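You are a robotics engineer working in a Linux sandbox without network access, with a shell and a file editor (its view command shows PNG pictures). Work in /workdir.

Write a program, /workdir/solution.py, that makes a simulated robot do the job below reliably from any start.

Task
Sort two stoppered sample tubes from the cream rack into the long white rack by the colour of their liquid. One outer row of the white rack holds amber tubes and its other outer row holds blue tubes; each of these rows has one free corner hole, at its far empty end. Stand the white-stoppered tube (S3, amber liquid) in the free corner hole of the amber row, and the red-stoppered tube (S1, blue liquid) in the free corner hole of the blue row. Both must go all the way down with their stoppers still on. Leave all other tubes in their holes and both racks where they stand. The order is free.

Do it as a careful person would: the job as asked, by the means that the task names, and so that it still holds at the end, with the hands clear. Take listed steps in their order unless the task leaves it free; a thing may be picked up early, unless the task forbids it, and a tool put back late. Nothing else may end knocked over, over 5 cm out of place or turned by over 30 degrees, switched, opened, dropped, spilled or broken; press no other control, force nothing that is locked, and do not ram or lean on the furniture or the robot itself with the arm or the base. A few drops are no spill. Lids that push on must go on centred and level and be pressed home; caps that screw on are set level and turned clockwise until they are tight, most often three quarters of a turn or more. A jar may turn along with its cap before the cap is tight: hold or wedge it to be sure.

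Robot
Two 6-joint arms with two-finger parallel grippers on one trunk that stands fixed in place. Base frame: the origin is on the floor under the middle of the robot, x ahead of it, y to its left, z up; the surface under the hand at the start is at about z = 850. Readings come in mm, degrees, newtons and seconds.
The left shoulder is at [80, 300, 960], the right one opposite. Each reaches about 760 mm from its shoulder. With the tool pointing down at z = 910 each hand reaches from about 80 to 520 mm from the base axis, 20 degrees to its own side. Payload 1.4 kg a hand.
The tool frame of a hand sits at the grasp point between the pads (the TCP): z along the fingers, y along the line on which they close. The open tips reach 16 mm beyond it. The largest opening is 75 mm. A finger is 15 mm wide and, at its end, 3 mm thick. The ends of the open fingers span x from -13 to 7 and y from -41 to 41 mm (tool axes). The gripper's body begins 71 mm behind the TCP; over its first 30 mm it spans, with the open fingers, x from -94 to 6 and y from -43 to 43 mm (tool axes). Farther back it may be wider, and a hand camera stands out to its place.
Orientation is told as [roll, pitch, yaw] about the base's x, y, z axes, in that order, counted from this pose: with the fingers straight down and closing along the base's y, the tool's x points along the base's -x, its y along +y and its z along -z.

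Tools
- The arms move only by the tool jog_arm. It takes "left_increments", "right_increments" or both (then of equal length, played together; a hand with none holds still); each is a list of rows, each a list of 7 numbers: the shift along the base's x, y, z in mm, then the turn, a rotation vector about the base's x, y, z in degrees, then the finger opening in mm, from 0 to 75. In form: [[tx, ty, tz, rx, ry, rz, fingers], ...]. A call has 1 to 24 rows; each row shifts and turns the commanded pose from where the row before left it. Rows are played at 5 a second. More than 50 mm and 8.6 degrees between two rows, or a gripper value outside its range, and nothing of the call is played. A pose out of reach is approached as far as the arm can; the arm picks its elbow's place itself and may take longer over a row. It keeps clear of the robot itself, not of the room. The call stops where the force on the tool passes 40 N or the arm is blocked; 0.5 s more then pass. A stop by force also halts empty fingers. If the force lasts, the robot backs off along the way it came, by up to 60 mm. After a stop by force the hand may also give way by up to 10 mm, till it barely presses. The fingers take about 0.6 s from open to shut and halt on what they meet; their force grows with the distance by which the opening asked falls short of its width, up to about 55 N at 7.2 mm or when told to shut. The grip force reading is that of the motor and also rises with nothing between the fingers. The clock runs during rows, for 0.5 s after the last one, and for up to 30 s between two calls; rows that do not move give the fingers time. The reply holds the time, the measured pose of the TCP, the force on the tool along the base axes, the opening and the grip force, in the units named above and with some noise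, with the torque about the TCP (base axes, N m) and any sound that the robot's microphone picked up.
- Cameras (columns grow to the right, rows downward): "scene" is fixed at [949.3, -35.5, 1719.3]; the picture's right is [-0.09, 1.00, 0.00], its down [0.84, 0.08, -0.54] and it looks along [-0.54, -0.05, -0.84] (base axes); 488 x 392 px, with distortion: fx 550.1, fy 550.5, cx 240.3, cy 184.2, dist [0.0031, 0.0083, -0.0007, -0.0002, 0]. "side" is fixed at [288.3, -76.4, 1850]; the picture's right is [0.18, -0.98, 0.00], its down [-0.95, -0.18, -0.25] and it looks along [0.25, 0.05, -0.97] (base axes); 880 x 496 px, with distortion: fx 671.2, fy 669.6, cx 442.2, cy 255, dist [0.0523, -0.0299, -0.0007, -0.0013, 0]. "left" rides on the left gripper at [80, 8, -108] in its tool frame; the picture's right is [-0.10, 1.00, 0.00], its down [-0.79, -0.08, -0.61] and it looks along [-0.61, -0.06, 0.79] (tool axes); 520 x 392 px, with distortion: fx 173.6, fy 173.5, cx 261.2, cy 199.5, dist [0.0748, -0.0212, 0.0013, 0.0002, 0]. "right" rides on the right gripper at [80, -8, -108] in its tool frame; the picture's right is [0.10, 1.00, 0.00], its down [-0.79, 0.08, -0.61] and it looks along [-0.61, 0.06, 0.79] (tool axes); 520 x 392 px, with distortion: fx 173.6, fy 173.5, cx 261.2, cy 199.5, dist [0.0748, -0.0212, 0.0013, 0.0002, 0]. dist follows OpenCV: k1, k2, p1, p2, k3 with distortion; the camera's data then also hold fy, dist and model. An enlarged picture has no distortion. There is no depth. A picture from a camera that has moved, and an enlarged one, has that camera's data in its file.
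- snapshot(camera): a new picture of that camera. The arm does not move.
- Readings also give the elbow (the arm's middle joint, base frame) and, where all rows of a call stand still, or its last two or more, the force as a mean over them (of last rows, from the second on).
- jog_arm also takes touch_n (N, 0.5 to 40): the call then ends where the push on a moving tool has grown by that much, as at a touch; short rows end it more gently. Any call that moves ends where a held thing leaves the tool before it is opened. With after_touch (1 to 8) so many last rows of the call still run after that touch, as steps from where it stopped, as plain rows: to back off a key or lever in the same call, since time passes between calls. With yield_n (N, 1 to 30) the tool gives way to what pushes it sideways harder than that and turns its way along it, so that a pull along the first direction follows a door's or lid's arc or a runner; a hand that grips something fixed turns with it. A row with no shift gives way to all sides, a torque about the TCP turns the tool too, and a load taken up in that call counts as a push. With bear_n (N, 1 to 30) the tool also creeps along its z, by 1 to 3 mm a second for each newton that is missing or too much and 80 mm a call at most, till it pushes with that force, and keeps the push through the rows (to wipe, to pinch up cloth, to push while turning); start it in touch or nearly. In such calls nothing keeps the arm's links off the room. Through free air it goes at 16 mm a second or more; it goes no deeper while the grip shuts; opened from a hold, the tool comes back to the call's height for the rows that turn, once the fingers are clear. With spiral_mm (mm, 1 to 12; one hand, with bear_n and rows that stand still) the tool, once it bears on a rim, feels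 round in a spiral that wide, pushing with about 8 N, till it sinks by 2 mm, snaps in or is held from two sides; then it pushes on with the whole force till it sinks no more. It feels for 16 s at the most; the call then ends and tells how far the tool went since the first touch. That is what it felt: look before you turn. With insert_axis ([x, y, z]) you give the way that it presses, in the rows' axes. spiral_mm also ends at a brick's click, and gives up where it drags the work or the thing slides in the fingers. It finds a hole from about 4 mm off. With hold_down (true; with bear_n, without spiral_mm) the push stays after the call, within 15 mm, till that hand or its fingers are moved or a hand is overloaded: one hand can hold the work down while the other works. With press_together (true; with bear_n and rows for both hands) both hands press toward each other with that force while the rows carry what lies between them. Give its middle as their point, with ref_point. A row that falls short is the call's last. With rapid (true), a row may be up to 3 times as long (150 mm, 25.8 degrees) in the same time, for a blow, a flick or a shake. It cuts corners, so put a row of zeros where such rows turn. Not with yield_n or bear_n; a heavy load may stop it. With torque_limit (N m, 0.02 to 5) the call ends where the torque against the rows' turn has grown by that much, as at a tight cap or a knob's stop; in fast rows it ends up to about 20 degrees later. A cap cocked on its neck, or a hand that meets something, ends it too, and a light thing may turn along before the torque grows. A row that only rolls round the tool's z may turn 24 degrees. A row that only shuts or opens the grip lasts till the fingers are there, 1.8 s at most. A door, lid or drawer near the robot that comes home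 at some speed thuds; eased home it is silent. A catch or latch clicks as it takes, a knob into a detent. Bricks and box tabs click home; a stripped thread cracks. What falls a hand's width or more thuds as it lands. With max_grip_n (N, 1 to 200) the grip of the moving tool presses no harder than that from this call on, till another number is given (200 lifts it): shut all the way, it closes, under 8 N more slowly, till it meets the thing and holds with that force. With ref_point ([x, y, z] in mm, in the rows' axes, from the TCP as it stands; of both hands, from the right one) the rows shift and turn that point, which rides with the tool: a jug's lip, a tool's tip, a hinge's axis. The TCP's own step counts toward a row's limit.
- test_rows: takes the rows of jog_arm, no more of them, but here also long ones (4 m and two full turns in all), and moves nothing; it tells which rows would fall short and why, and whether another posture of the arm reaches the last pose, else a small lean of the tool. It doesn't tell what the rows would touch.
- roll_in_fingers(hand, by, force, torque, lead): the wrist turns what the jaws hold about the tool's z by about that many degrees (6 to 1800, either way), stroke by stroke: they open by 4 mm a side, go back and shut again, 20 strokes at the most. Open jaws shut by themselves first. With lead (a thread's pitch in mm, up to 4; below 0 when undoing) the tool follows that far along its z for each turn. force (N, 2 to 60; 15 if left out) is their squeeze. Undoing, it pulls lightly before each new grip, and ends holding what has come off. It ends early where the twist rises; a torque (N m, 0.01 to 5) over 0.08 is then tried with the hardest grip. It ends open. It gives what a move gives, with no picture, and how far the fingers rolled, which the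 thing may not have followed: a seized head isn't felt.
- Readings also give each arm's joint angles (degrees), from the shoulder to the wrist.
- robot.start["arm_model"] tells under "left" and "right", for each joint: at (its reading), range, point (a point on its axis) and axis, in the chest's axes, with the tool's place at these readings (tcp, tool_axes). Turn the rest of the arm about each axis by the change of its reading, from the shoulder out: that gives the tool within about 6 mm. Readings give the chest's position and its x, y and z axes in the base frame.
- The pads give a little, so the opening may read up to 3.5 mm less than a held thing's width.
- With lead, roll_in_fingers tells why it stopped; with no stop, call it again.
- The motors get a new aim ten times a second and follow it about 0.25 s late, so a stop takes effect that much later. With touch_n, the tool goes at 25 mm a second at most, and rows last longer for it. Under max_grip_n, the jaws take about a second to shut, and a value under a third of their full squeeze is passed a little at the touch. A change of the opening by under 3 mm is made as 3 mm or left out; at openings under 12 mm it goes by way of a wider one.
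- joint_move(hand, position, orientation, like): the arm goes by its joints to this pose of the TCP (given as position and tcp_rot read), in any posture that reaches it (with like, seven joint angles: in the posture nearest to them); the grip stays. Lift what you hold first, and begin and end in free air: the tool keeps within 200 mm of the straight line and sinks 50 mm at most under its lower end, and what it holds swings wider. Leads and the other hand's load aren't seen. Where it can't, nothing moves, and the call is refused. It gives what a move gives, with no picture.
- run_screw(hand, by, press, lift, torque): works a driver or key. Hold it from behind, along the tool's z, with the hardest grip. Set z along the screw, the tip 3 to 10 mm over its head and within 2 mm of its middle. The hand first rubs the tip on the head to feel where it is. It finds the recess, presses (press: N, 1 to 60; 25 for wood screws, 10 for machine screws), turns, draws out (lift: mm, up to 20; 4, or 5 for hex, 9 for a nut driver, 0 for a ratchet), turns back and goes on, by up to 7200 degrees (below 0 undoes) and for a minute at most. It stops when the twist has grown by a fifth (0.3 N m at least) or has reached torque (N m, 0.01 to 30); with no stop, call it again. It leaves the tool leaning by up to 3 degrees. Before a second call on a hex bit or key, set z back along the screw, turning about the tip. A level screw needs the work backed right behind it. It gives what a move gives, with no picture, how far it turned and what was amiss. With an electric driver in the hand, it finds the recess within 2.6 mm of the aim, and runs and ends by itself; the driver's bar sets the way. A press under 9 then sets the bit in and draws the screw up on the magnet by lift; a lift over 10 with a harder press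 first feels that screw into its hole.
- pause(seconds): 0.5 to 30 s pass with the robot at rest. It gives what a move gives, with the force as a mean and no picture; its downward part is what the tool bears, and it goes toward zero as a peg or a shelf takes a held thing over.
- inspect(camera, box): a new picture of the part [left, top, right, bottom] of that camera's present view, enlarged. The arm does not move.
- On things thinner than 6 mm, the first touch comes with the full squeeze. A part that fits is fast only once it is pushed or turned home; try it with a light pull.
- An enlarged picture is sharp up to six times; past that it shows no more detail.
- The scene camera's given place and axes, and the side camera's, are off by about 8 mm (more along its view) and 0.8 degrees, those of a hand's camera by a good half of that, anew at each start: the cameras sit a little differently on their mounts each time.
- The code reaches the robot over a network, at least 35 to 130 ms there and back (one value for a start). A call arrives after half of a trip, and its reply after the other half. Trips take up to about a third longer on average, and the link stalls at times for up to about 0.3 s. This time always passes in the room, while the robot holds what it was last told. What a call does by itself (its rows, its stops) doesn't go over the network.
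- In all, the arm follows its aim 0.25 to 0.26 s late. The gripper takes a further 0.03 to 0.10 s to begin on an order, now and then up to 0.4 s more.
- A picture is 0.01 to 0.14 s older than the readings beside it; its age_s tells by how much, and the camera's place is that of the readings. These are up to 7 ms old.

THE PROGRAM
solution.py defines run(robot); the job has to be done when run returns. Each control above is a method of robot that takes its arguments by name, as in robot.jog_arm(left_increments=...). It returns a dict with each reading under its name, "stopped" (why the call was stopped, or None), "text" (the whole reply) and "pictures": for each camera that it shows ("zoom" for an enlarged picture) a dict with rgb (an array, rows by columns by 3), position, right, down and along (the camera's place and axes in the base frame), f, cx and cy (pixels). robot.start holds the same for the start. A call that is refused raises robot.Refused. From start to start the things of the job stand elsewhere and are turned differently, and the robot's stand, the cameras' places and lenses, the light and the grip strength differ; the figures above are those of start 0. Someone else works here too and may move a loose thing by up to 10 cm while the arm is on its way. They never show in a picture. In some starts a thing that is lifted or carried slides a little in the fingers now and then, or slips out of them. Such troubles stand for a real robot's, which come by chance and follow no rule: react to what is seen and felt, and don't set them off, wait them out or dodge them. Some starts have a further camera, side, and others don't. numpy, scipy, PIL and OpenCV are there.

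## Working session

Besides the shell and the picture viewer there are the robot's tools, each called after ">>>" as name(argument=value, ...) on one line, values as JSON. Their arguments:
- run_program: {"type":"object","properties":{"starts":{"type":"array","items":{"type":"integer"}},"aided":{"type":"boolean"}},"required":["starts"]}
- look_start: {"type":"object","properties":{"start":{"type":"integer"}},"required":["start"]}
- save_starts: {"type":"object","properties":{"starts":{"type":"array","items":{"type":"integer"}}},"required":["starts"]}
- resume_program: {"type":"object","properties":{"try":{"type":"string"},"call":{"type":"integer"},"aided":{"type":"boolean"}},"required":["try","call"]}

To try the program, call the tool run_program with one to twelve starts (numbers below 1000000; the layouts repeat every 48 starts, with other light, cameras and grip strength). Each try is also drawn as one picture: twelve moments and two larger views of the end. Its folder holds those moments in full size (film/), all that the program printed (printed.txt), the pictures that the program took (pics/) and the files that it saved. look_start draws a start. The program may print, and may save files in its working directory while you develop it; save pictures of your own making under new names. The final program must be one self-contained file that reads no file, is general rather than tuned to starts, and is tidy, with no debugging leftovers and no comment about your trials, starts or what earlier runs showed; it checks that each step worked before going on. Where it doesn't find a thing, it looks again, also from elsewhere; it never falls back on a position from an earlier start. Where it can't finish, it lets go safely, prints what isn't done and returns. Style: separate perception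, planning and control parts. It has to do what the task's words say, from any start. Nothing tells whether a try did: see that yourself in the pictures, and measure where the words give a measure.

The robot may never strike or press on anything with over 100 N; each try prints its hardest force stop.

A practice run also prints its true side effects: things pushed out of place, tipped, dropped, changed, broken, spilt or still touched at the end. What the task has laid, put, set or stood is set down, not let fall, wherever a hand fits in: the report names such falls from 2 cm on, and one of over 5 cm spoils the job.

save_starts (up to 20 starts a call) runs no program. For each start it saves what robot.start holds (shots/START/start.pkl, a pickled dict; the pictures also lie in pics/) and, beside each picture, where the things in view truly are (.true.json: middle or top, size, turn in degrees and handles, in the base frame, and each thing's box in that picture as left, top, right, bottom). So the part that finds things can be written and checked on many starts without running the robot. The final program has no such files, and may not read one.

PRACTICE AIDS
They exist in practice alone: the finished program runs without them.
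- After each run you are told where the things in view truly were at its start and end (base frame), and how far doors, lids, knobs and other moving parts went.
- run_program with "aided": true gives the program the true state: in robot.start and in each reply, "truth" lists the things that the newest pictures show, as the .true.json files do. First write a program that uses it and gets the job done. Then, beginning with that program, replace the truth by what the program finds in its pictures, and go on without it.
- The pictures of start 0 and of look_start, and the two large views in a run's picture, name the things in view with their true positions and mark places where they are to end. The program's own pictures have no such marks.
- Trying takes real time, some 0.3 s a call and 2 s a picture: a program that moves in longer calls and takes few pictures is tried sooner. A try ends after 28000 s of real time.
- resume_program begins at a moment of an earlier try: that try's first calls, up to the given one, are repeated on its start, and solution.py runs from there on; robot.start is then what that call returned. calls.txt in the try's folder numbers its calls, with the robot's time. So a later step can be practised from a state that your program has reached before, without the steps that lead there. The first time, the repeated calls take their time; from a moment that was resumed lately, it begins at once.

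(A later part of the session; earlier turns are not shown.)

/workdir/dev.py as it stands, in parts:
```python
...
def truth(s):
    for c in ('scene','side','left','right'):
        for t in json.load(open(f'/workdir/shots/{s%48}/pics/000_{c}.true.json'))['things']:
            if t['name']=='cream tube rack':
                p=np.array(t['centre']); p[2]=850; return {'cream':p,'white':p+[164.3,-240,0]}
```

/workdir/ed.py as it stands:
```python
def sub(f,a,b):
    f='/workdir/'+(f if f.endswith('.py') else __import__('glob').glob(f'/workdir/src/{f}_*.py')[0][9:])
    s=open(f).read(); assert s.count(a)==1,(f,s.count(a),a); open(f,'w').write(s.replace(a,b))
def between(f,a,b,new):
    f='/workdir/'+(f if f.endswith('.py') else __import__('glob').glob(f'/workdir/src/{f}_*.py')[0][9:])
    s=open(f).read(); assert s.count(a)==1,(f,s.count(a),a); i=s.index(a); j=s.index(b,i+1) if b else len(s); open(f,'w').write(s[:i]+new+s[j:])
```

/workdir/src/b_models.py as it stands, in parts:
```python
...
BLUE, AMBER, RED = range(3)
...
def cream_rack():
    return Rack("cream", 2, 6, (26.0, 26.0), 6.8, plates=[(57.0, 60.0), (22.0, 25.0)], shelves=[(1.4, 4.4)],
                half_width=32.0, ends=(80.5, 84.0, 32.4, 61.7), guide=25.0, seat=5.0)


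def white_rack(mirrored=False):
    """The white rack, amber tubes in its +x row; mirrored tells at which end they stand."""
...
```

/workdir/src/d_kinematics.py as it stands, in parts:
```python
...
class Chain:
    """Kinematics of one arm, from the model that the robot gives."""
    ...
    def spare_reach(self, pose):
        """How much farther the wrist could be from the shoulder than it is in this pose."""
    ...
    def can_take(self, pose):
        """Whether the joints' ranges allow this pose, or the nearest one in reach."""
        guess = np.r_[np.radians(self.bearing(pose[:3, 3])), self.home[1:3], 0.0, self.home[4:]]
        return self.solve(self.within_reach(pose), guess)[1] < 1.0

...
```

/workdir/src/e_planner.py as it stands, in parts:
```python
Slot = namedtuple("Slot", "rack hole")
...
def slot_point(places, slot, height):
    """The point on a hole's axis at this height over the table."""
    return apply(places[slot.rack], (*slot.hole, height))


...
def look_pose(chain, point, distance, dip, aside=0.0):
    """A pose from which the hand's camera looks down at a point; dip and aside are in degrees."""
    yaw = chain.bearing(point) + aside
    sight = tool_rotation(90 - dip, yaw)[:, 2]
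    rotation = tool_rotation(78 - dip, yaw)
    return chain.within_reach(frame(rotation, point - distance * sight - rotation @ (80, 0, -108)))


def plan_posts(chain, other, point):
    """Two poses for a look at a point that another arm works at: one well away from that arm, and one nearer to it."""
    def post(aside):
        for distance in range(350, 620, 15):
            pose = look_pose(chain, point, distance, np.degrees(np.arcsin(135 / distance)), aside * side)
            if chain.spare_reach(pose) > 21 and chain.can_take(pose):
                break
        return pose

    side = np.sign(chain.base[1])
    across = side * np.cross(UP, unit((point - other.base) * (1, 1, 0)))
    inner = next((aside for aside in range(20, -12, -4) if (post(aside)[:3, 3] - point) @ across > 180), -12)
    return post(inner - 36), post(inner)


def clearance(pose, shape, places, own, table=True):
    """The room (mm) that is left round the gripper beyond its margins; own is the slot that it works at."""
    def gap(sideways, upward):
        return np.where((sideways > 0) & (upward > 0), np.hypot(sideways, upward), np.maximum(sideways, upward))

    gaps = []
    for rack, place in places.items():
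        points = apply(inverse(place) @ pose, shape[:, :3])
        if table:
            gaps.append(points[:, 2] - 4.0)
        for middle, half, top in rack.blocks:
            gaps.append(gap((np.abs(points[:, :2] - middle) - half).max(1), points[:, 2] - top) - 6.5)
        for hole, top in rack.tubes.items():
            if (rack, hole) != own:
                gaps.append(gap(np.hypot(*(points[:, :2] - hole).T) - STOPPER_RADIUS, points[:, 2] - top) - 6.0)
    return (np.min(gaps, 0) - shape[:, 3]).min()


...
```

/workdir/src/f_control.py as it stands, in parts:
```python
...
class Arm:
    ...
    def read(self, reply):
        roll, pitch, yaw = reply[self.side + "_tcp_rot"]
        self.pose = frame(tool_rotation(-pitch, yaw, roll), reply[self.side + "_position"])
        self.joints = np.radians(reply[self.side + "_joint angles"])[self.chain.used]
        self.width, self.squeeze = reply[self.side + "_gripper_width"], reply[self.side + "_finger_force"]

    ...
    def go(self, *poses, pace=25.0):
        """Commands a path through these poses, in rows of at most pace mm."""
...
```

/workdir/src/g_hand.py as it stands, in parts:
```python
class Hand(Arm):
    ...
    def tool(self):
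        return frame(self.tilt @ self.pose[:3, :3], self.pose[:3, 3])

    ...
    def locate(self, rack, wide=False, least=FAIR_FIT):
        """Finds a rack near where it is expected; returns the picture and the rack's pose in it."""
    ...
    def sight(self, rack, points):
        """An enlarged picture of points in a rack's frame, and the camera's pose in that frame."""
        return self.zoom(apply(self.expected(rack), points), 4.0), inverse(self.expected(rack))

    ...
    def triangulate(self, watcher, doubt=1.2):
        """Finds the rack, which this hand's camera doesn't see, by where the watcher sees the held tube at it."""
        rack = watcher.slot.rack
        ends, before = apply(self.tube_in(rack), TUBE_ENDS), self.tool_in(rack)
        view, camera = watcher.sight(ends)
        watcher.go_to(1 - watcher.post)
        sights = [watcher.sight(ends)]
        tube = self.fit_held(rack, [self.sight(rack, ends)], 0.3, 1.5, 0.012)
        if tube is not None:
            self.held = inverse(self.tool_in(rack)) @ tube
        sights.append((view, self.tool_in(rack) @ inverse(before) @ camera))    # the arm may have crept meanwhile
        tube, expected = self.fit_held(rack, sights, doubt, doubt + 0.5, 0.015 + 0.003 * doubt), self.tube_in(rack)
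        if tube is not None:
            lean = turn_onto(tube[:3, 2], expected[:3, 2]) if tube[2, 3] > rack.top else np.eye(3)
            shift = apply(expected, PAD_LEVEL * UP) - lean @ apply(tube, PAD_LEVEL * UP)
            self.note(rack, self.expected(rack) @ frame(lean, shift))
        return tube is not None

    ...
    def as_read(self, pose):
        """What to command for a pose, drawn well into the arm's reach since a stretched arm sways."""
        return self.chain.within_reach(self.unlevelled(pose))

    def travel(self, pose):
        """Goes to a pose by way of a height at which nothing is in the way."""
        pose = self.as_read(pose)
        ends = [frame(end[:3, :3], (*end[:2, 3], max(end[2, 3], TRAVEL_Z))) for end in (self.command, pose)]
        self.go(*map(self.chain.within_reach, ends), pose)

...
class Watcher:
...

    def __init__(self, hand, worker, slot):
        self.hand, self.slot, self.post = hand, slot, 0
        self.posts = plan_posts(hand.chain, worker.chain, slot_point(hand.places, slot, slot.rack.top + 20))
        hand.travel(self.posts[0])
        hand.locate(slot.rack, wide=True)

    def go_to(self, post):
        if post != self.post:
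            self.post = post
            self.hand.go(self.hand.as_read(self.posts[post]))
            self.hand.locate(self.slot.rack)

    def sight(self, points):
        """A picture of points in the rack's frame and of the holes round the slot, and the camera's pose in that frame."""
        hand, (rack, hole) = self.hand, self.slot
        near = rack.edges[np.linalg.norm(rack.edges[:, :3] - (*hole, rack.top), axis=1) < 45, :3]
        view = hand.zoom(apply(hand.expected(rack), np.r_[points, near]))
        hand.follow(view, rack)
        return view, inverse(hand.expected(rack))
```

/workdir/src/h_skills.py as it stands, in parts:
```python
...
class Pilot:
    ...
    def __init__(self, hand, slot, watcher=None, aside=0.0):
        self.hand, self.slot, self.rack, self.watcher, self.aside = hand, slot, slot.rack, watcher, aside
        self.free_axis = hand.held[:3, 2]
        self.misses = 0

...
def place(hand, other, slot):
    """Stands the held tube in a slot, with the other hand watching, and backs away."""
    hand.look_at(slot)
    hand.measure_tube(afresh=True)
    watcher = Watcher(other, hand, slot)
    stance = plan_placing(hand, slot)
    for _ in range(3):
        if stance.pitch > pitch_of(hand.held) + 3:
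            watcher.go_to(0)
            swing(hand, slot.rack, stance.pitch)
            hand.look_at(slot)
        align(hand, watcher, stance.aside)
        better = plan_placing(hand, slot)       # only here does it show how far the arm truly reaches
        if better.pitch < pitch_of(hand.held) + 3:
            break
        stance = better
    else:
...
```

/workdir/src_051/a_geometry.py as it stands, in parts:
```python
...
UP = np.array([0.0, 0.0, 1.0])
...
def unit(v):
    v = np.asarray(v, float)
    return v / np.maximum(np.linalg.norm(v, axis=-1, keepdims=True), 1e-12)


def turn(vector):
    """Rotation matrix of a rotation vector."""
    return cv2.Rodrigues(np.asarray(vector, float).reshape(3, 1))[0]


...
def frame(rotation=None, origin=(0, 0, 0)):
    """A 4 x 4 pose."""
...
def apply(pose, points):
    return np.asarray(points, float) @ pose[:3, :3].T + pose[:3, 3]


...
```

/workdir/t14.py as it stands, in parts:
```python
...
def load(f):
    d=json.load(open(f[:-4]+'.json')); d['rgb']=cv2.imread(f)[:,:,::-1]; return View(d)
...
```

```bash
cd /workdir && cat > e10.py <<'E'
from ed import *
between('e','def plan_posts(','def clearance(','''def plan_post(chain, point, asides, heading):
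    """A pose for a look at a point, from a little above it and clear of another hand that points at it along heading.

    It takes the first of the asides (degrees, toward the other arm) that will do, and gets as near as the arm reaches.
    """
    side = np.sign(chain.base[1])
    for aside, distance in itertools.product(asides, range(350, 620, 15)):
        pose = look_pose(chain, point, distance, np.degrees(np.arcsin(135 / distance)), aside * side)
        gap = side * np.cross(unit(heading * (1, 1, 0)), pose[:3, 3] - point)[2]
        if gap > 135 and chain.spare_reach(pose) > 21 and chain.can_take(pose):
            break
    return pose


''')
sub('e','''    for aside, distance in itertools.product(asides, range(350, 620, 15)):
        pose = look_pose(chain, point, distance, np.degrees(np.arcsin(135 / distance)), aside * side)
        gap = side * np.cross(unit(heading * (1, 1, 0)), pose[:3, 3] - point)[2]
        if gap > 135 and chain.spare_reach(pose) > 21 and chain.can_take(pose):
            break
    return pose
''','''    for aside in asides:
        for distance in range(350, 620, 15):
            pose = look_pose(chain, point, distance, np.degrees(np.arcsin(135 / distance)), aside * side)
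            gap = side * np.cross(unit(heading * (1, 1, 0)), pose[:3, 3] - point)[2]
            if chain.spare_reach(pose) > 21 and (gap > 135 or distance > 420):
                break
        if gap > 135 and chain.can_take(pose):
            break
    return pose
''')
between('g','''    def __init__(self, hand, worker, slot):''','    def sight(self, points):','''    def __init__(self, hand, worker, slot):
        self.hand, self.worker, self.slot, self.inner = hand, worker, slot, False
        hand.travel(self.post())
        hand.locate(slot.rack, wide=True)

    def post(self):
        point = slot_point(self.hand.places, self.slot, self.slot.rack.top + 20)
        if self.inner:
            return plan_post(self.hand.chain, point, range(16, -12, -4), self.worker.tool()[:3, 2])
        return plan_post(self.hand.chain, point, range(-26, 0, 4), point - self.worker.chain.base)

    def go_to(self, inner):
        if inner != self.inner:
            self.inner = inner
            self.hand.go(self.hand.as_read(self.post()))
            self.hand.locate(self.slot.rack)

''')
sub('g','watcher.go_to(1 - watcher.post)','watcher.go_to(not watcher.inner)')
s=open('src/h_skills.py').read().replace('watcher.go_to(0)','watcher.go_to(inner=False)'); open('src/h_skills.py','w').write(s)
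E
python3 e10.py && ./mk.sh dbg.py && cat > t23.py <<'E'
from dev import *
import types
cream,white=cream_rack(),white_rack()
st=pickle.load(open('shots/0/start.pkl','rb'))
H=[types.SimpleNamespace(chain=Chain(st,h),camera_y=y,hand=h,unlevelled=lambda p:p) for h,y in (('left',8),('right',-8))]
for s in (13,4,7,0,39,31,5,27):
    tr=truth(s); o=f'{s:2d}'
    for h,w in (H,H[::-1]):
        h.places={r:frame(None,tr[r.name]) for r in (cream,white)}; o+=f' || {h.hand[0]}'
        for col in (BLUE,AMBER):
            pt=slot_point(h.places,Slot(white,white.goals[col]),123)
            d=unit((pt-w.chain.base)*(1,1,0)); d2=turn(np.radians(16*(w.hand=='left' and col==BLUE))*UP)@d
            P=plan_post(h.chain,pt,range(-26,0,4),d),plan_post(h.chain,pt,range(16,-12,-4),d2); C=[apply(x,(80,0,-108))-pt for x in P]
            o+=' '+''.join(str(int(h.chain.can_take(x))) for x in P)+' %.0f %.0f a%.0f gap%.0f;'%(*np.linalg.norm(C,axis=1),np.degrees(np.arccos(unit(C[0])@unit(C[1]))),abs(np.cross(d2,P[1][:3,3]-pt)[2]))
    print(o)
E
python3 t23.py
```

```text
13 || l 11 350 350 a39 gap146; 11 365 380 a39 gap145; || r 11 350 395 a39 gap135; 11 350 380 a39 gap145;
 4 || l 11 350 365 a39 gap140; 11 530 440 a40 gap145; || r 11 350 425 a36 gap139; 11 350 425 a39 gap137;
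 7 || l 11 350 395 a39 gap138; 11 350 380 a39 gap136; || r 11 440 425 a28 gap141; 11 350 380 a39 gap136;
 0 || l 11 350 380 a39 gap140; 11 560 455 a41 gap148; || r 11 350 425 a32 gap139; 11 350 410 a36 gap139;
39 || l 11 350 395 a39 gap136; 11 530 440 a40 gap140; || r 11 395 425 a28 gap139; 11 380 410 a36 gap139;
31 || l 11 365 425 a39 gap143; 11 530 455 a40 gap143; || r 11 455 425 a25 gap143; 11 425 410 a36 gap135;
 5 || l 11 470 425 a40 gap137; 11 640 560 a38 gap164; || r 11 425 425 a25 gap137; 11 440 425 a32 gap141;
27 || l 11 410 425 a40 gap136; 11 611 500 a40 gap151; || r 11 470 425 a25 gap136; 11 455 410 a32 gap140;
```

>>> run_program(starts=[5,27,37,31,35])

```text
start 5: the program ran to its end; ended at 596 s after 527 calls; force stops 0; side effects: sample is still touched; picture: runs/053_start5/film.png
truly, at the start (base frame, mm): sample tube middle [611.0, 104.0, 905.0], turned -90.0 degrees; white rack back row hole 15 top [821.0, -256.0, 887.0], turned -90.0 degrees; sample tube middle [611.0, 156.0, 905.0], turned -90.0 degrees; white rack front row hole 1 top [755.0, -44.0, 887.0], turned -90.0 degrees; vortex mixer speed dial middle [578.0, 498.0, 883.0], turned to 0.0 degrees (shut 0.0, open 140.0); tube stopper middle [611.0, 156.0, 957.0], turned -90.0 degrees; glass test tube middle [636.0, 129.0, 905.0], turned -90.0 degrees; tube stopper middle [611.0, 104.0, 957.0], turned -90.0 degrees; vortex mixer mode dial middle [578.0, 553.0, 883.0], turned to 50.0 degrees (shut 0.0, open 100.0); cream tube rack middle [624.0, 90.0, 881.0], turned -90.0 degrees; glass test tube middle [636.0, 78.0, 905.0], turned -90.0 degrees; blank tube middle [611.0, 26.0, 905.0], turned -90.0 degrees; vortex mixer middle [665.0, 525.0, 893.0], turned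 -90.0 degrees; vortex mixer cup middle [677.0, 525.0, 951.0], slid to -0.0 (shut 0.0, open 3.0); glass test tube middle [757.0, -256.0, 937.0], turned -90.0 degrees; glass test tube middle [757.0, -241.0, 937.0], turned -90.0 degrees
truly, at the end (base frame, mm): sample tube middle [461.0, -369.0, 1102.0], turned -147.0 degrees; white rack back row hole 15 top [821.0, -256.0, 887.0], turned -90.0 degrees; sample tube middle [756.0, -43.0, 937.0], turned -88.0 degrees; white rack front row hole 1 top [755.0, -44.0, 887.0], turned -90.0 degrees; tube stopper middle [493.0, -374.0, 1144.0], turned -147.0 degrees; vortex mixer mode dial middle [578.0, 553.0, 883.0], turned to 50.0 degrees (shut 0.0, open 100.0); vortex mixer speed dial middle [578.0, 498.0, 883.0], turned to 0.0 degrees (shut 0.0, open 140.0); colorimeter power switch middle [579.0, 680.0, 881.0], turned to -9.0 degrees (shut -9.0, open 9.0); vortex mixer cup middle [677.0, 525.0, 951.0], slid to -0.0 (shut 0.0, open 3.0); glass test tube middle [757.0, -256.0, 937.0], turned -90.0 degrees; glass test tube middle [757.0, -241.0, 937.0], turned -90.0 degrees; vortex mixer middle [665.0, 525.0, 893.0], turned -90.0 degrees; glass test tube middle [757.0, -226.0, 937.0], turned -90.0 degrees; glass test tube middle [757.0, -211.0, 937.0], turned -90.0 degrees; glass test tube middle [756.0, -195.0, 937.0], turned -90.0 degrees; glass test tube middle [756.0, -180.0, 937.0], turned -90.0 degrees
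truly, parts that move: vortex mixer speed dial turns from 0 (shut) to 140 (open) degrees: 0 at the start, 0 to 0 on the way, 0 at the end; vortex mixer mode dial turns from 0 (shut) to 100 (open) degrees: 50 at the start, 50 to 50 on the way, 50 at the end; vortex mixer cup slides from 0 (shut) to 3 (open) mm: -0 at the start, -0 to -0 on the way, -0 at the end; colorimeter power switch turns from -9 (shut) to 9 (open) degrees: -9 at the start, -9 to -9 on the way, -9 at the end; colorimeter filter dial turns from 0 (shut) to 110 (open) degrees: 0 at the start, 0 to 0 on the way, 0 at the end
the tube doesn't show between the fingers
the tube doesn't show between the fingers
the tube doesn't show between the fingers
the tube doesn't show between the fingers
the tube doesn't show between the fingers
S1 (blue, red stopper) is in its hole
S3 (amber, white stopper) is NOT in its hole

start 27: the program ran to its end; ended at 810 s after 694 calls; force stops 0; side effects: none; picture: runs/053_start27/film.png
truly, at the start (base frame, mm): sample tube middle [612.0, 204.0, 905.0], turned -90.0 degrees; white rack back row hole 15 top [822.0, -156.0, 887.0], turned -90.0 degrees; sample tube middle [612.0, 256.0, 905.0], turned -90.0 degrees; white rack front row hole 1 top [756.0, 56.0, 887.0], turned -90.0 degrees; tube stopper middle [612.0, 256.0, 957.0], turned -90.0 degrees; tube stopper middle [612.0, 204.0, 957.0], turned -90.0 degrees; glass test tube middle [637.0, 229.0, 905.0], turned -90.0 degrees; cream tube rack middle [625.0, 190.0, 881.0], turned -90.0 degrees; glass test tube middle [637.0, 178.0, 905.0], turned -90.0 degrees; blank tube middle [612.0, 126.0, 905.0], turned -90.0 degrees; vortex mixer speed dial middle [578.0, 598.0, 883.0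], turned to 0.0 degrees (shut 0.0, open 140.0); controller power switch middle [637.0, -594.0, 913.0], turned to -9.0 degrees (shut -9.0, open 9.0); glass test tube middle [758.0, -156.0, 937.0], turned -90.0 degrees; lab beaker middle [780.0, 390.0, 897.0], turned -70.0 degrees; glass test tube middle [758.0, -141.0, 937.0], turned -90.0 degrees; vortex mixer mode dial middle [578.0, 653.0, 883.0], turned to 50.0 degrees (shut 0.0, open 100.0)
truly, at the end (base frame, mm): sample tube middle [822.0, -157.0, 963.0], turned -131.0 degrees; white rack back row hole 15 top [822.0, -156.0, 887.0], turned -90.0 degrees; sample tube middle [756.0, 56.0, 937.0], turned -76.0 degrees; white rack front row hole 1 top [756.0, 56.0, 887.0], turned -90.0 degrees; vortex mixer speed dial middle [578.0, 598.0, 883.0], turned to 0.0 degrees (shut 0.0, open 140.0); vortex mixer mode dial middle [578.0, 653.0, 883.0], turned to 50.0 degrees (shut 0.0, open 100.0); controller power switch middle [637.0, -594.0, 913.0], turned to -9.0 degrees (shut -9.0, open 9.0); vortex mixer cup middle [677.0, 625.0, 951.0], slid to -0.0 (shut 0.0, open 3.0); vortex mixer middle [665.0, 625.0, 893.0], turned -90.0 degrees; colorimeter filter dial middle [614.0, 784.0, 921.0], turned to 0.0 degrees (shut 0.0, open 110.0); controller test button middle [635.0, -659.0, 909.0], slid to -0.0 (shut 0.0, open 2.0); glass test tube middle [758.0, -156.0, 937.0], turned -90.0 degrees; glass test tube middle [758.0, -141.0, 937.0], turned -90.0 degrees; glass test tube middle [758.0, -126.0, 937.0], turned -90.0 degrees; tube stopper middle [822.0, -160.0, 1015.0], turned -131.0 degrees; controller reset button middle [633.0, -704.0, 909.0], slid to -0.0 (shut 0.0, open 2.0)
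truly, parts that move: vortex mixer speed dial turns from 0 (shut) to 140 (open) degrees: 0 at the start, 0 to 0 on the way, 0 at the end; controller power switch turns from -9 (shut) to 9 (open) degrees: -9 at the start, -9 to -9 on the way, -9 at the end; vortex mixer mode dial turns from 0 (shut) to 100 (open) degrees: 50 at the start, 50 to 50 on the way, 50 at the end; vortex mixer cup slides from 0 (shut) to 3 (open) mm: -0 at the start, -0 to -0 on the way, -0 at the end; colorimeter filter dial turns from 0 (shut) to 110 (open) degrees: 0 at the start, 0 to 0 on the way, 0 at the end; controller test button slides from 0 (shut) to 2 (open) mm: -0 at the start, -0 to -0 on the way, -0 at the end; controller reset button slides from 0 (shut) to 2 (open) mm: -0 at the start, -0 to -0 on the way, -0 at the end
S3 (amber, white stopper) isn't seen all the way down in its hole
a sample isn't seen in either rack
a sample isn't seen in either rack
a sample isn't seen in either rack
a sample isn't seen in either rack
S1 (blue, red stopper) is in its hole
S3 (amber, white stopper) is NOT in its hole

start 37: the program ran to its end; ended at 244 s after 181 calls; force stops 0; side effects: sample is still touched; picture: runs/053_start37/film.png
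truly, at the start (base frame, mm): sample tube middle [608.0, 204.0, 905.0], turned -90.0 degrees; white rack back row hole 15 top [818.0, -156.0, 887.0], turned -90.0 degrees; sample tube middle [608.0, 256.0, 905.0], turned -90.0 degrees; white rack front row hole 1 top [752.0, 56.0, 887.0], turned -90.0 degrees; tube stopper middle [608.0, 256.0, 957.0], turned -90.0 degrees; tube stopper middle [608.0, 204.0, 957.0], turned -90.0 degrees; glass test tube middle [633.0, 229.0, 905.0], turned -90.0 degrees; cream tube rack middle [621.0, 190.0, 881.0], turned -90.0 degrees; glass test tube middle [633.0, 178.0, 905.0], turned -90.0 degrees; blank tube middle [608.0, 126.0, 905.0], turned -90.0 degrees; vortex mixer speed dial middle [578.0, 598.0, 883.0], turned to 0.0 degrees (shut 0.0, open 140.0); controller power switch middle [637.0, -594.0, 913.0], turned to -9.0 degrees (shut -9.0, open 9.0); glass test tube middle [754.0, -156.0, 937.0], turned -90.0 degrees; glass test tube middle [754.0, -141.0, 937.0], turned -90.0 degrees; vortex mixer mode dial middle [578.0, 653.0, 883.0], turned to 50.0 degrees (shut 0.0, open 100.0); lab beaker middle [780.0, 390.0, 897.0], turned -70.0 degrees
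truly, at the end (base frame, mm): sample tube middle [607.0, 204.0, 905.0], turned -90.0 degrees; white rack back row hole 15 top [818.0, -156.0, 887.0], turned -90.0 degrees; sample tube middle [373.0, 568.0, 1105.0], turned -35.0 degrees; white rack front row hole 1 top [752.0, 56.0, 887.0], turned -90.0 degrees; tube stopper middle [397.0, 586.0, 1148.0], turned -35.0 degrees; vortex mixer speed dial middle [578.0, 598.0, 883.0], turned to 0.0 degrees (shut 0.0, open 140.0); vortex mixer mode dial middle [578.0, 653.0, 883.0], turned to 50.0 degrees (shut 0.0, open 100.0); controller power switch middle [637.0, -594.0, 913.0], turned to -9.0 degrees (shut -9.0, open 9.0); vortex mixer cup middle [677.0, 625.0, 951.0], slid to -0.0 (shut 0.0, open 3.0); vortex mixer middle [665.0, 625.0, 893.0], turned -90.0 degrees; colorimeter filter dial middle [614.0, 784.0, 921.0], turned to 0.0 degrees (shut 0.0, open 110.0); colorimeter power switch middle [579.0, 780.0, 881.0], turned to -9.0 degrees (shut -9.0, open 9.0); controller test button middle [635.0, -659.0, 909.0], slid to -0.0 (shut 0.0, open 2.0); glass test tube middle [754.0, -156.0, 937.0], turned -90.0 degrees; glass test tube middle [754.0, -141.0, 937.0], turned -90.0 degrees; glass test tube middle [754.0, -126.0, 937.0], turned -90.0 degrees
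truly, parts that move: vortex mixer speed dial turns from 0 (shut) to 140 (open) degrees: 0 at the start, 0 to 0 on the way, 0 at the end; controller power switch turns from -9 (shut) to 9 (open) degrees: -9 at the start, -9 to -9 on the way, -9 at the end; vortex mixer mode dial turns from 0 (shut) to 100 (open) degrees: 50 at the start, 50 to 50 on the way, 50 at the end; vortex mixer cup slides from 0 (shut) to 3 (open) mm: -0 at the start, -0 to -0 on the way, -0 at the end; colorimeter filter dial turns from 0 (shut) to 110 (open) degrees: 0 at the start, 0 to 0 on the way, 0 at the end; colorimeter power switch turns from -9 (shut) to 9 (open) degrees: -9 at the start, -9 to -9 on the way, -9 at the end; controller test button slides from 0 (shut) to 2 (open) mm: -0 at the start, -0 to -0 on the way, -0 at the end; colorimeter read button slides from 0 (shut) to 2 (open) mm: -0 at the start, -0 to -0 on the way, -0 at the end
the tube doesn't show between the fingers
the tube doesn't show between the fingers
the tube doesn't show between the fingers
the tube doesn't show between the fingers
the tube doesn't show between the fingers
S1 (blue, red stopper) is NOT in its hole
S3 (amber, white stopper) is NOT in its hole

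start 31: the program ran to its end; ended at 342 s after 342 calls; force stops 0; side effects: none; picture: runs/053_start31/film.png
truly, at the start (base frame, mm): sample tube middle [574.0, 254.0, 905.0], turned -90.0 degrees; white rack back row hole 15 top [784.0, -106.0, 887.0], turned -90.0 degrees; sample tube middle [574.0, 306.0, 905.0], turned -90.0 degrees; white rack front row hole 1 top [718.0, 106.0, 887.0], turned -90.0 degrees; tube stopper middle [574.0, 306.0, 957.0], turned -90.0 degrees; tube stopper middle [574.0, 254.0, 957.0], turned -90.0 degrees; cream tube rack middle [587.0, 240.0, 881.0], turned -90.0 degrees; glass test tube middle [599.0, 279.0, 905.0], turned -90.0 degrees; glass test tube middle [599.0, 228.0, 905.0], turned -90.0 degrees; blank tube middle [574.0, 176.0, 905.0], turned -90.0 degrees; controller power switch middle [637.0, -544.0, 913.0], turned to -9.0 degrees (shut -9.0, open 9.0); glass test tube middle [720.0, -106.0, 937.0], turned -90.0 degrees; glass test tube middle [720.0, -91.0, 937.0], turned -90.0 degrees; controller test button middle [635.0, -609.0, 909.0], slid to -0.0 (shut 0.0, open 2.0); vortex mixer speed dial middle [578.0, 648.0, 883.0], turned to 0.0 degrees (shut 0.0, open 140.0); glass test tube middle [720.0, -76.0, 937.0], turned -90.0 degrees
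truly, at the end (base frame, mm): sample tube middle [784.0, -106.0, 937.0], turned -126.0 degrees; white rack back row hole 15 top [784.0, -106.0, 887.0], turned -90.0 degrees; sample tube middle [719.0, 106.0, 937.0], turned -116.0 degrees; white rack front row hole 1 top [718.0, 106.0, 887.0], turned -90.0 degrees; controller power switch middle [637.0, -544.0, 913.0], turned to -9.0 degrees (shut -9.0, open 9.0); vortex mixer speed dial middle [578.0, 648.0, 883.0], turned to 0.0 degrees (shut 0.0, open 140.0); vortex mixer mode dial middle [578.0, 703.0, 883.0], turned to 50.0 degrees (shut 0.0, open 100.0); controller test button middle [635.0, -609.0, 909.0], slid to -0.0 (shut 0.0, open 2.0); vortex mixer cup middle [677.0, 675.0, 951.0], slid to -0.0 (shut 0.0, open 3.0); vortex mixer middle [665.0, 675.0, 893.0], turned -90.0 degrees; controller reset button middle [633.0, -654.0, 909.0], slid to -0.0 (shut 0.0, open 2.0); glass test tube middle [720.0, -106.0, 937.0], turned -90.0 degrees; colorimeter filter dial middle [614.0, 834.0, 921.0], turned to 0.0 degrees (shut 0.0, open 110.0); colorimeter power switch middle [579.0, 830.0, 881.0], turned to -9.0 degrees (shut -9.0, open 9.0); glass test tube middle [720.0, -91.0, 937.0], turned -90.0 degrees; glass test tube middle [598.0, 279.0, 905.0], turned -90.0 degrees
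truly, parts that move: controller power switch turns from -9 (shut) to 9 (open) degrees: -9 at the start, -9 to -9 on the way, -9 at the end; controller test button slides from 0 (shut) to 2 (open) mm: -0 at the start, -0 to -0 on the way, -0 at the end; vortex mixer speed dial turns from 0 (shut) to 140 (open) degrees: 0 at the start, 0 to 0 on the way, 0 at the end; vortex mixer mode dial turns from 0 (shut) to 100 (open) degrees: 50 at the start, 50 to 50 on the way, 50 at the end; vortex mixer cup slides from 0 (shut) to 3 (open) mm: -0 at the start, -0 to -0 on the way, -0 at the end; controller reset button slides from 0 (shut) to 2 (open) mm: -0 at the start, -0 to -0 on the way, -0 at the end; colorimeter power switch turns from -9 (shut) to 9 (open) degrees: -9 at the start, -9 to -9 on the way, -9 at the end; colorimeter filter dial turns from 0 (shut) to 110 (open) degrees: 0 at the start, 0 to 0 on the way, 0 at the end
S1 (blue, red stopper) is in its hole
S3 (amber, white stopper) is in its hole

start 35: the program ran to its end; ended at 417 s after 394 calls; force stops 0; side effects: none; picture: runs/053_start35/film.png
truly, at the start (base frame, mm): sample tube middle [567.0, 104.0, 905.0], turned -90.0 degrees; white rack back row hole 15 top [777.0, -256.0, 887.0], turned -90.0 degrees; sample tube middle [567.0, 156.0, 905.0], turned -90.0 degrees; white rack front row hole 1 top [711.0, -44.0, 887.0], turned -90.0 degrees; tube stopper middle [567.0, 156.0, 957.0], turned -90.0 degrees; glass test tube middle [592.0, 129.0, 905.0], turned -90.0 degrees; vortex mixer speed dial middle [578.0, 498.0, 883.0], turned to 0.0 degrees (shut 0.0, open 140.0); tube stopper middle [567.0, 104.0, 957.0], turned -90.0 degrees; cream tube rack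 middle [580.0, 90.0, 881.0], turned -90.0 degrees; glass test tube middle [592.0, 78.0, 905.0], turned -90.0 degrees; vortex mixer mode dial middle [578.0, 553.0, 883.0], turned to 50.0 degrees (shut 0.0, open 100.0); glass test tube middle [713.0, -256.0, 937.0], turned -90.0 degrees; blank tube middle [567.0, 26.0, 905.0], turned -90.0 degrees; glass test tube middle [713.0, -241.0, 937.0], turned -90.0 degrees; glass test tube middle [713.0, -226.0, 937.0], turned -90.0 degrees; glass test tube middle [713.0, -211.0, 937.0], turned -90.0 degrees
truly, at the end (base frame, mm): sample tube middle [777.0, -257.0, 937.0], turned -124.0 degrees; white rack back row hole 15 top [777.0, -256.0, 887.0], turned -90.0 degrees; sample tube middle [711.0, -44.0, 937.0], turned -93.0 degrees; white rack front row hole 1 top [711.0, -44.0, 887.0], turned -90.0 degrees; vortex mixer mode dial middle [578.0, 553.0, 883.0], turned to 50.0 degrees (shut 0.0, open 100.0); vortex mixer speed dial middle [578.0, 498.0, 883.0], turned to 0.0 degrees (shut 0.0, open 140.0); colorimeter filter dial middle [614.0, 684.0, 921.0], turned to 0.0 degrees (shut 0.0, open 110.0); vortex mixer cup middle [677.0, 525.0, 951.0], slid to -0.0 (shut 0.0, open 3.0); glass test tube middle [713.0, -256.0, 937.0], turned -90.0 degrees; glass test tube middle [713.0, -241.0, 937.0], turned -90.0 degrees; colorimeter read button middle [610.0, 739.0, 912.0], slid to -0.0 (shut 0.0, open 2.0); glass test tube middle [713.0, -226.0, 937.0], turned -90.0 degrees; glass test tube middle [713.0, -211.0, 937.0], turned -90.0 degrees; vortex mixer middle [665.0, 525.0, 893.0], turned -90.0 degrees; tube stopper middle [779.0, -258.0, 989.0], turned -124.0 degrees; glass test tube middle [713.0, -195.0, 937.0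], turned -90.0 degrees
truly, parts that move: vortex mixer speed dial turns from 0 (shut) to 140 (open) degrees: 0 at the start, 0 to 0 on the way, 0 at the end; vortex mixer mode dial turns from 0 (shut) to 100 (open) degrees: 50 at the start, 50 to 50 on the way, 50 at the end; vortex mixer cup slides from 0 (shut) to 3 (open) mm: -0 at the start, -0 to -0 on the way, -0 at the end; colorimeter filter dial turns from 0 (shut) to 110 (open) degrees: 0 at the start, 0 to 0 on the way, 0 at the end; colorimeter read button slides from 0 (shut) to 2 (open) mm: -0 at the start, -0 to -0 on the way, -0 at the end; colorimeter zero button slides from 0 (shut) to 2 (open) mm: -0 at the start, -0 to -0 on the way, -0 at the end
S1 (blue, red stopper) is in its hole
S3 (amber, white stopper) is in its hole
```

```bash
cd /workdir && wc -l src/*.py && cat src/g_hand.py
```

```text
   74 src/a_geometry.py
  170 src/b_models.py
  440 src/c_perception.py
  100 src/d_kinematics.py
  174 src/e_planner.py
   93 src/f_control.py
  227 src/g_hand.py
  212 src/h_skills.py
  161 src/i_job.py
 1651 total


class Hand(Arm):
    """An arm that steers by its camera.

    The motors read a pose that is some way off, so each hand keeps its own places for the racks,
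    and the tilt that sets the racks upright in its pictures.
    """

    def __init__(self, robot, side):
        super().__init__(robot, side)
        self.lens = View(robot.start["pictures"][side])
        self.mount = self.given_mount = inverse(self.pose) @ self.lens.pose
        self.camera_y = self.mount[1, 3]
        self.tilt = np.eye(3)
        self.places = {}
        self.colour = None      # the sample in the fingers
        self.held = None        # and its pose on the tool

    def tool(self):
        return frame(self.tilt @ self.pose[:3, :3], self.pose[:3, 3])

    def camera(self):
        return self.tool() @ self.mount

    def tool_in(self, rack):
        """The tool's pose in a rack's frame."""
        return inverse(self.places[rack]) @ self.tool()

    def tube_in(self, rack):
        """The held tube's pose in a rack's frame."""
        return self.tool_in(rack) @ self.held

    def take_in(self, view):
        """Takes the tool's pose from a picture's data, since an arm at rest may still creep."""
        self.pose = view.pose @ inverse(self.given_mount)
        return view

    def zoom(self, points, margin=8.0):
        return self.take_in(enlarge(self.robot, self.side, self.lens, points, margin))

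    def snapshot(self):
        return self.take_in(View(self.robot.snapshot(camera=self.side)["pictures"][self.side]))

    def expected(self, rack):
        """A rack's pose in the camera's frame, by what was last seen of it and the arm's moves since."""
        return inverse(self.camera()) @ self.places[rack]

    def calibrate(self):
        """Finds where the camera sits on the tool; the fingers have to be open before something light."""
        tips = [[FINGER_EDGE, side * 42, z] for side in (-1, 1) for z in (-25, FINGER_REACH + 8)]
        mount = find_mount(self.zoom(apply(inverse(self.mount), tips)), self.mount, self.width)
        if mount is not None:
            self.mount = mount
        return mount is not None

    def note(self, rack, seen):
        """Takes in that the rack has this pose in the camera's frame."""
        self.tilt = turn_onto((self.pose @ self.mount @ seen)[:3, 2], UP)
        self.places[rack] = self.camera() @ seen

    def in_sight(self, rack, pose):
        """The points on a rack's edges that the camera has in view."""
        points = apply(pose, rack.edges[:, :3])
        return points[self.lens.inside(self.lens.pixels(points), -20)]

    def locate(self, rack, wide=False, least=FAIR_FIT):
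        """Finds a rack near where it is expected; returns the picture and the rack's pose in it."""
        expected, fits = self.expected(rack), []
        for swing in (0.2,) if wide else (0.0, 0.12):
            pose = fit_rack(self.snapshot(), rack, expected, swing)[0] if swing else expected
            points = self.in_sight(rack, pose)
            if len(points) < 60:
                continue
            if wide:
                points = np.r_[points, apply(pose, np.insert(rack.holes.reshape(-1, 2), 2, rack.seat + 115, axis=1))]
            view = self.zoom(points)
            for search in (0.03, 0.08):
                fits.append((*fit_rack(view, rack, pose, search), view))
                if fits[-1][1] > GOOD_FIT:
                    break
            if fits[-1][1] > GOOD_FIT:
                break
        pose, score, view = max(fits, key=lambda fit: fit[1], default=(None, 0, None))
        if score < least:
            raise Trouble(f"the {self.side} camera doesn't see the {rack.name} rack where it should be")
        self.note(rack, pose)
        return view, pose

    def follow(self, view, rack, least=WEAK_FIT):
        """Follows a rack in a picture that was taken after a short move; False if the rack doesn't show in it."""
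        pose, score = follow_rack(view, rack, self.expected(rack))
        if score > least:
            self.note(rack, pose)
        return score > least

    def track(self, rack, least=WEAK_FIT):
        """As follow, in a new picture; where the rack doesn't show, the motors' readings have to do."""
        points = self.in_sight(rack, self.expected(rack))
        return self.follow(self.zoom(points) if len(points) else self.snapshot(), rack, least)

    def fit_tube(self, parts, spread):
        """Finds how the tube lies in the fingers, from a picture of each of these stretches of it."""
        if not self.holding():
            raise Trouble("the tube has left the fingers")
        in_camera = inverse(self.mount) @ self.held
        sights = [(self.zoom(apply(in_camera, np.outer(part, UP)), 4.0), self.mount) for part in parts]
        axis = self.held[:3, 2]
        across = unit(np.cross((0, 1, 0), axis))
        pivot = frame(np.c_[across, np.cross(axis, across), axis], apply(self.held, 80 * UP))
        held, edges, liquid = TubeFit(sights, self.colour, self.held, pivot, (*spread, 0.001)).best()
        if np.mean(edges) < 0.45 or min(edges) < 0.25 or liquid < 0.1:
            return False
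        self.held = held
        return True

    def measure_tube(self, afresh=False):
        """Measures the held tube by its two ends, after a view of all of it if it may lie far off."""
        ends = ((75, 118), (-14, 30)), (1.5, 0.5, 0.7, 0.005, 0.025)
        if not afresh and self.fit_tube(*ends):
            return
        if not (self.fit_tube(((-25, 125),), (2.0, 1.0, 6.0, 0.03, 0.08)) and self.fit_tube(*ends)):
            raise Trouble("the tube doesn't show between the fingers")

    def sight(self, rack, points):
        """An enlarged picture of points in a rack's frame, and the camera's pose in that frame."""
        return self.zoom(apply(self.expected(rack), points), 4.0), inverse(self.expected(rack))

    def fit_held(self, rack, sights, shift, slide, lean):
        """The held tube's pose in a rack's frame by these sights, if it may be this far off; None if it doesn't show."""
        def hidden(points, eye):
            return rack.hidden(points, eye) | behind_fingers(apply(to_tool, points), apply(to_tool, eye), self.width)

        to_tool, tube = inverse(self.tool_in(rack)), self.tube_in(rack)
        spread = (shift, shift, slide, lean, lean, 0.001)
        tube, edges, _ = TubeFit(sights, self.colour, tube, tube @ frame(None, PAD_LEVEL * UP), spread, hidden).best()
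        return tube if edges[0] > 0.25 and min(edges) > 0.15 else None

    def cross_check(self, watcher):
        """Measures the held tube with this hand's camera, which sees the rack, and the watcher's."""
        rack = watcher.slot.rack
        ends = apply(self.tube_in(rack), TUBE_ENDS)
        sights = [watcher.sight(ends), self.sight(rack, ends)]
        tube = self.fit_held(rack, sights, 1.0, 1.5, 0.02 if ends[0, 2] > rack.top - 8 else 0.008)
        if tube is not None:
            self.held = inverse(self.tool_in(rack)) @ tube
        return tube is not None

    def triangulate(self, watcher, doubt=1.2):
        """Finds the rack, which this hand's camera doesn't see, by where the watcher sees the held tube at it."""
        rack = watcher.slot.rack
        ends, before = apply(self.tube_in(rack), TUBE_ENDS), self.tool_in(rack)
        view, camera = watcher.sight(ends)
        watcher.go_to(not watcher.inner)
        sights = [watcher.sight(ends)]
        tube = self.fit_held(rack, [self.sight(rack, ends)], 0.3, 1.5, 0.012)
        if tube is not None:
            self.held = inverse(self.tool_in(rack)) @ tube
        sights.append((view, self.tool_in(rack) @ inverse(before) @ camera))    # the arm may have crept meanwhile
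        tube, expected = self.fit_held(rack, sights, doubt, doubt + 0.5, 0.015 + 0.003 * doubt), self.tube_in(rack)
        if tube is not None:
            lean = turn_onto(tube[:3, 2], expected[:3, 2]) if tube[2, 3] > rack.top else np.eye(3)
            shift = apply(expected, PAD_LEVEL * UP) - lean @ apply(tube, PAD_LEVEL * UP)
            self.note(rack, self.expected(rack) @ frame(lean, shift))
        return tube is not None

    def find_standing(self, slot, colour):
        """The pose, in its rack's frame, of a stoppered tube that stands in a slot; None if none shows there."""
        seated = frame(None, (*slot.hole, slot.rack.seat))
        sights = [self.sight(slot.rack, apply(seated, np.outer((0, 145), UP)))]
        spread = (0.6, 0.6, 12.0, 0.012, 0.012, 0.001)
        tube, edges, _ = TubeFit(sights, colour, seated, seated, spread, slot.rack.hidden).best()
        return tube if edges[0] > 0.35 else None

    def unlevelled(self, pose):
        """What the motors would read in a pose."""
        return frame(self.tilt.T @ pose[:3, :3], pose[:3, 3])

    def as_read(self, pose):
        """What to command for a pose, drawn well into the arm's reach since a stretched arm sways."""
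        return self.chain.within_reach(self.unlevelled(pose))

    def travel(self, pose):
        """Goes to a pose by way of a height at which nothing is in the way."""
        pose = self.as_read(pose)
        ends = [frame(end[:3, :3], (*end[:2, 3], max(end[2, 3], TRAVEL_Z))) for end in (self.command, pose)]
        self.go(*map(self.chain.within_reach, ends), pose)

    def look_at(self, slot, aside=0.0):
        """Goes to where the camera has a slot's rack in full view, and finds the rack."""
        distance, dip = (280.0, 43.0) if self.holding() else (250.0, 35.0)
        self.travel(look_pose(self.chain, slot_point(self.places, slot, slot.rack.top), distance, dip, aside))
        return self.locate(slot.rack, wide=True)

    def approach(self, pose, gain=1.0, pace=8.0):
        """Moves by what lies between the tool, as it was last seen, and a pose."""
        error = gain * difference(pose, self.tool())
        self.ease(error[:3], error[3:] * (np.abs(error[3:]).max() > 0.008), pace=pace)


class Watcher:
    """The free hand, looking at a slot from the side. To see in depth it has a second post, nearer the other arm."""

    def __init__(self, hand, worker, slot):
        self.hand, self.worker, self.slot, self.inner = hand, worker, slot, False
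        hand.travel(self.post())
        hand.locate(slot.rack, wide=True)

    def post(self):
        point = slot_point(self.hand.places, self.slot, self.slot.rack.top + 20)
        if self.inner:
            return plan_post(self.hand.chain, point, range(16, -12, -4), self.worker.tool()[:3, 2])
        return plan_post(self.hand.chain, point, range(-26, 0, 4), point - self.worker.chain.base)

    def go_to(self, inner):
        if inner != self.inner:
            self.inner = inner
            self.hand.go(self.hand.as_read(self.post()))
            self.hand.locate(self.slot.rack)

    def sight(self, points):
        """A picture of points in the rack's frame and of the holes round the slot, and the camera's pose in that frame."""
        hand, (rack, hole) = self.hand, self.slot
        near = rack.edges[np.linalg.norm(rack.edges[:, :3] - (*hole, rack.top), axis=1) < 45, :3]
        view = hand.zoom(apply(hand.expected(rack), np.r_[points, near]))
        hand.follow(view, rack)
        return view, inverse(hand.expected(rack))
```

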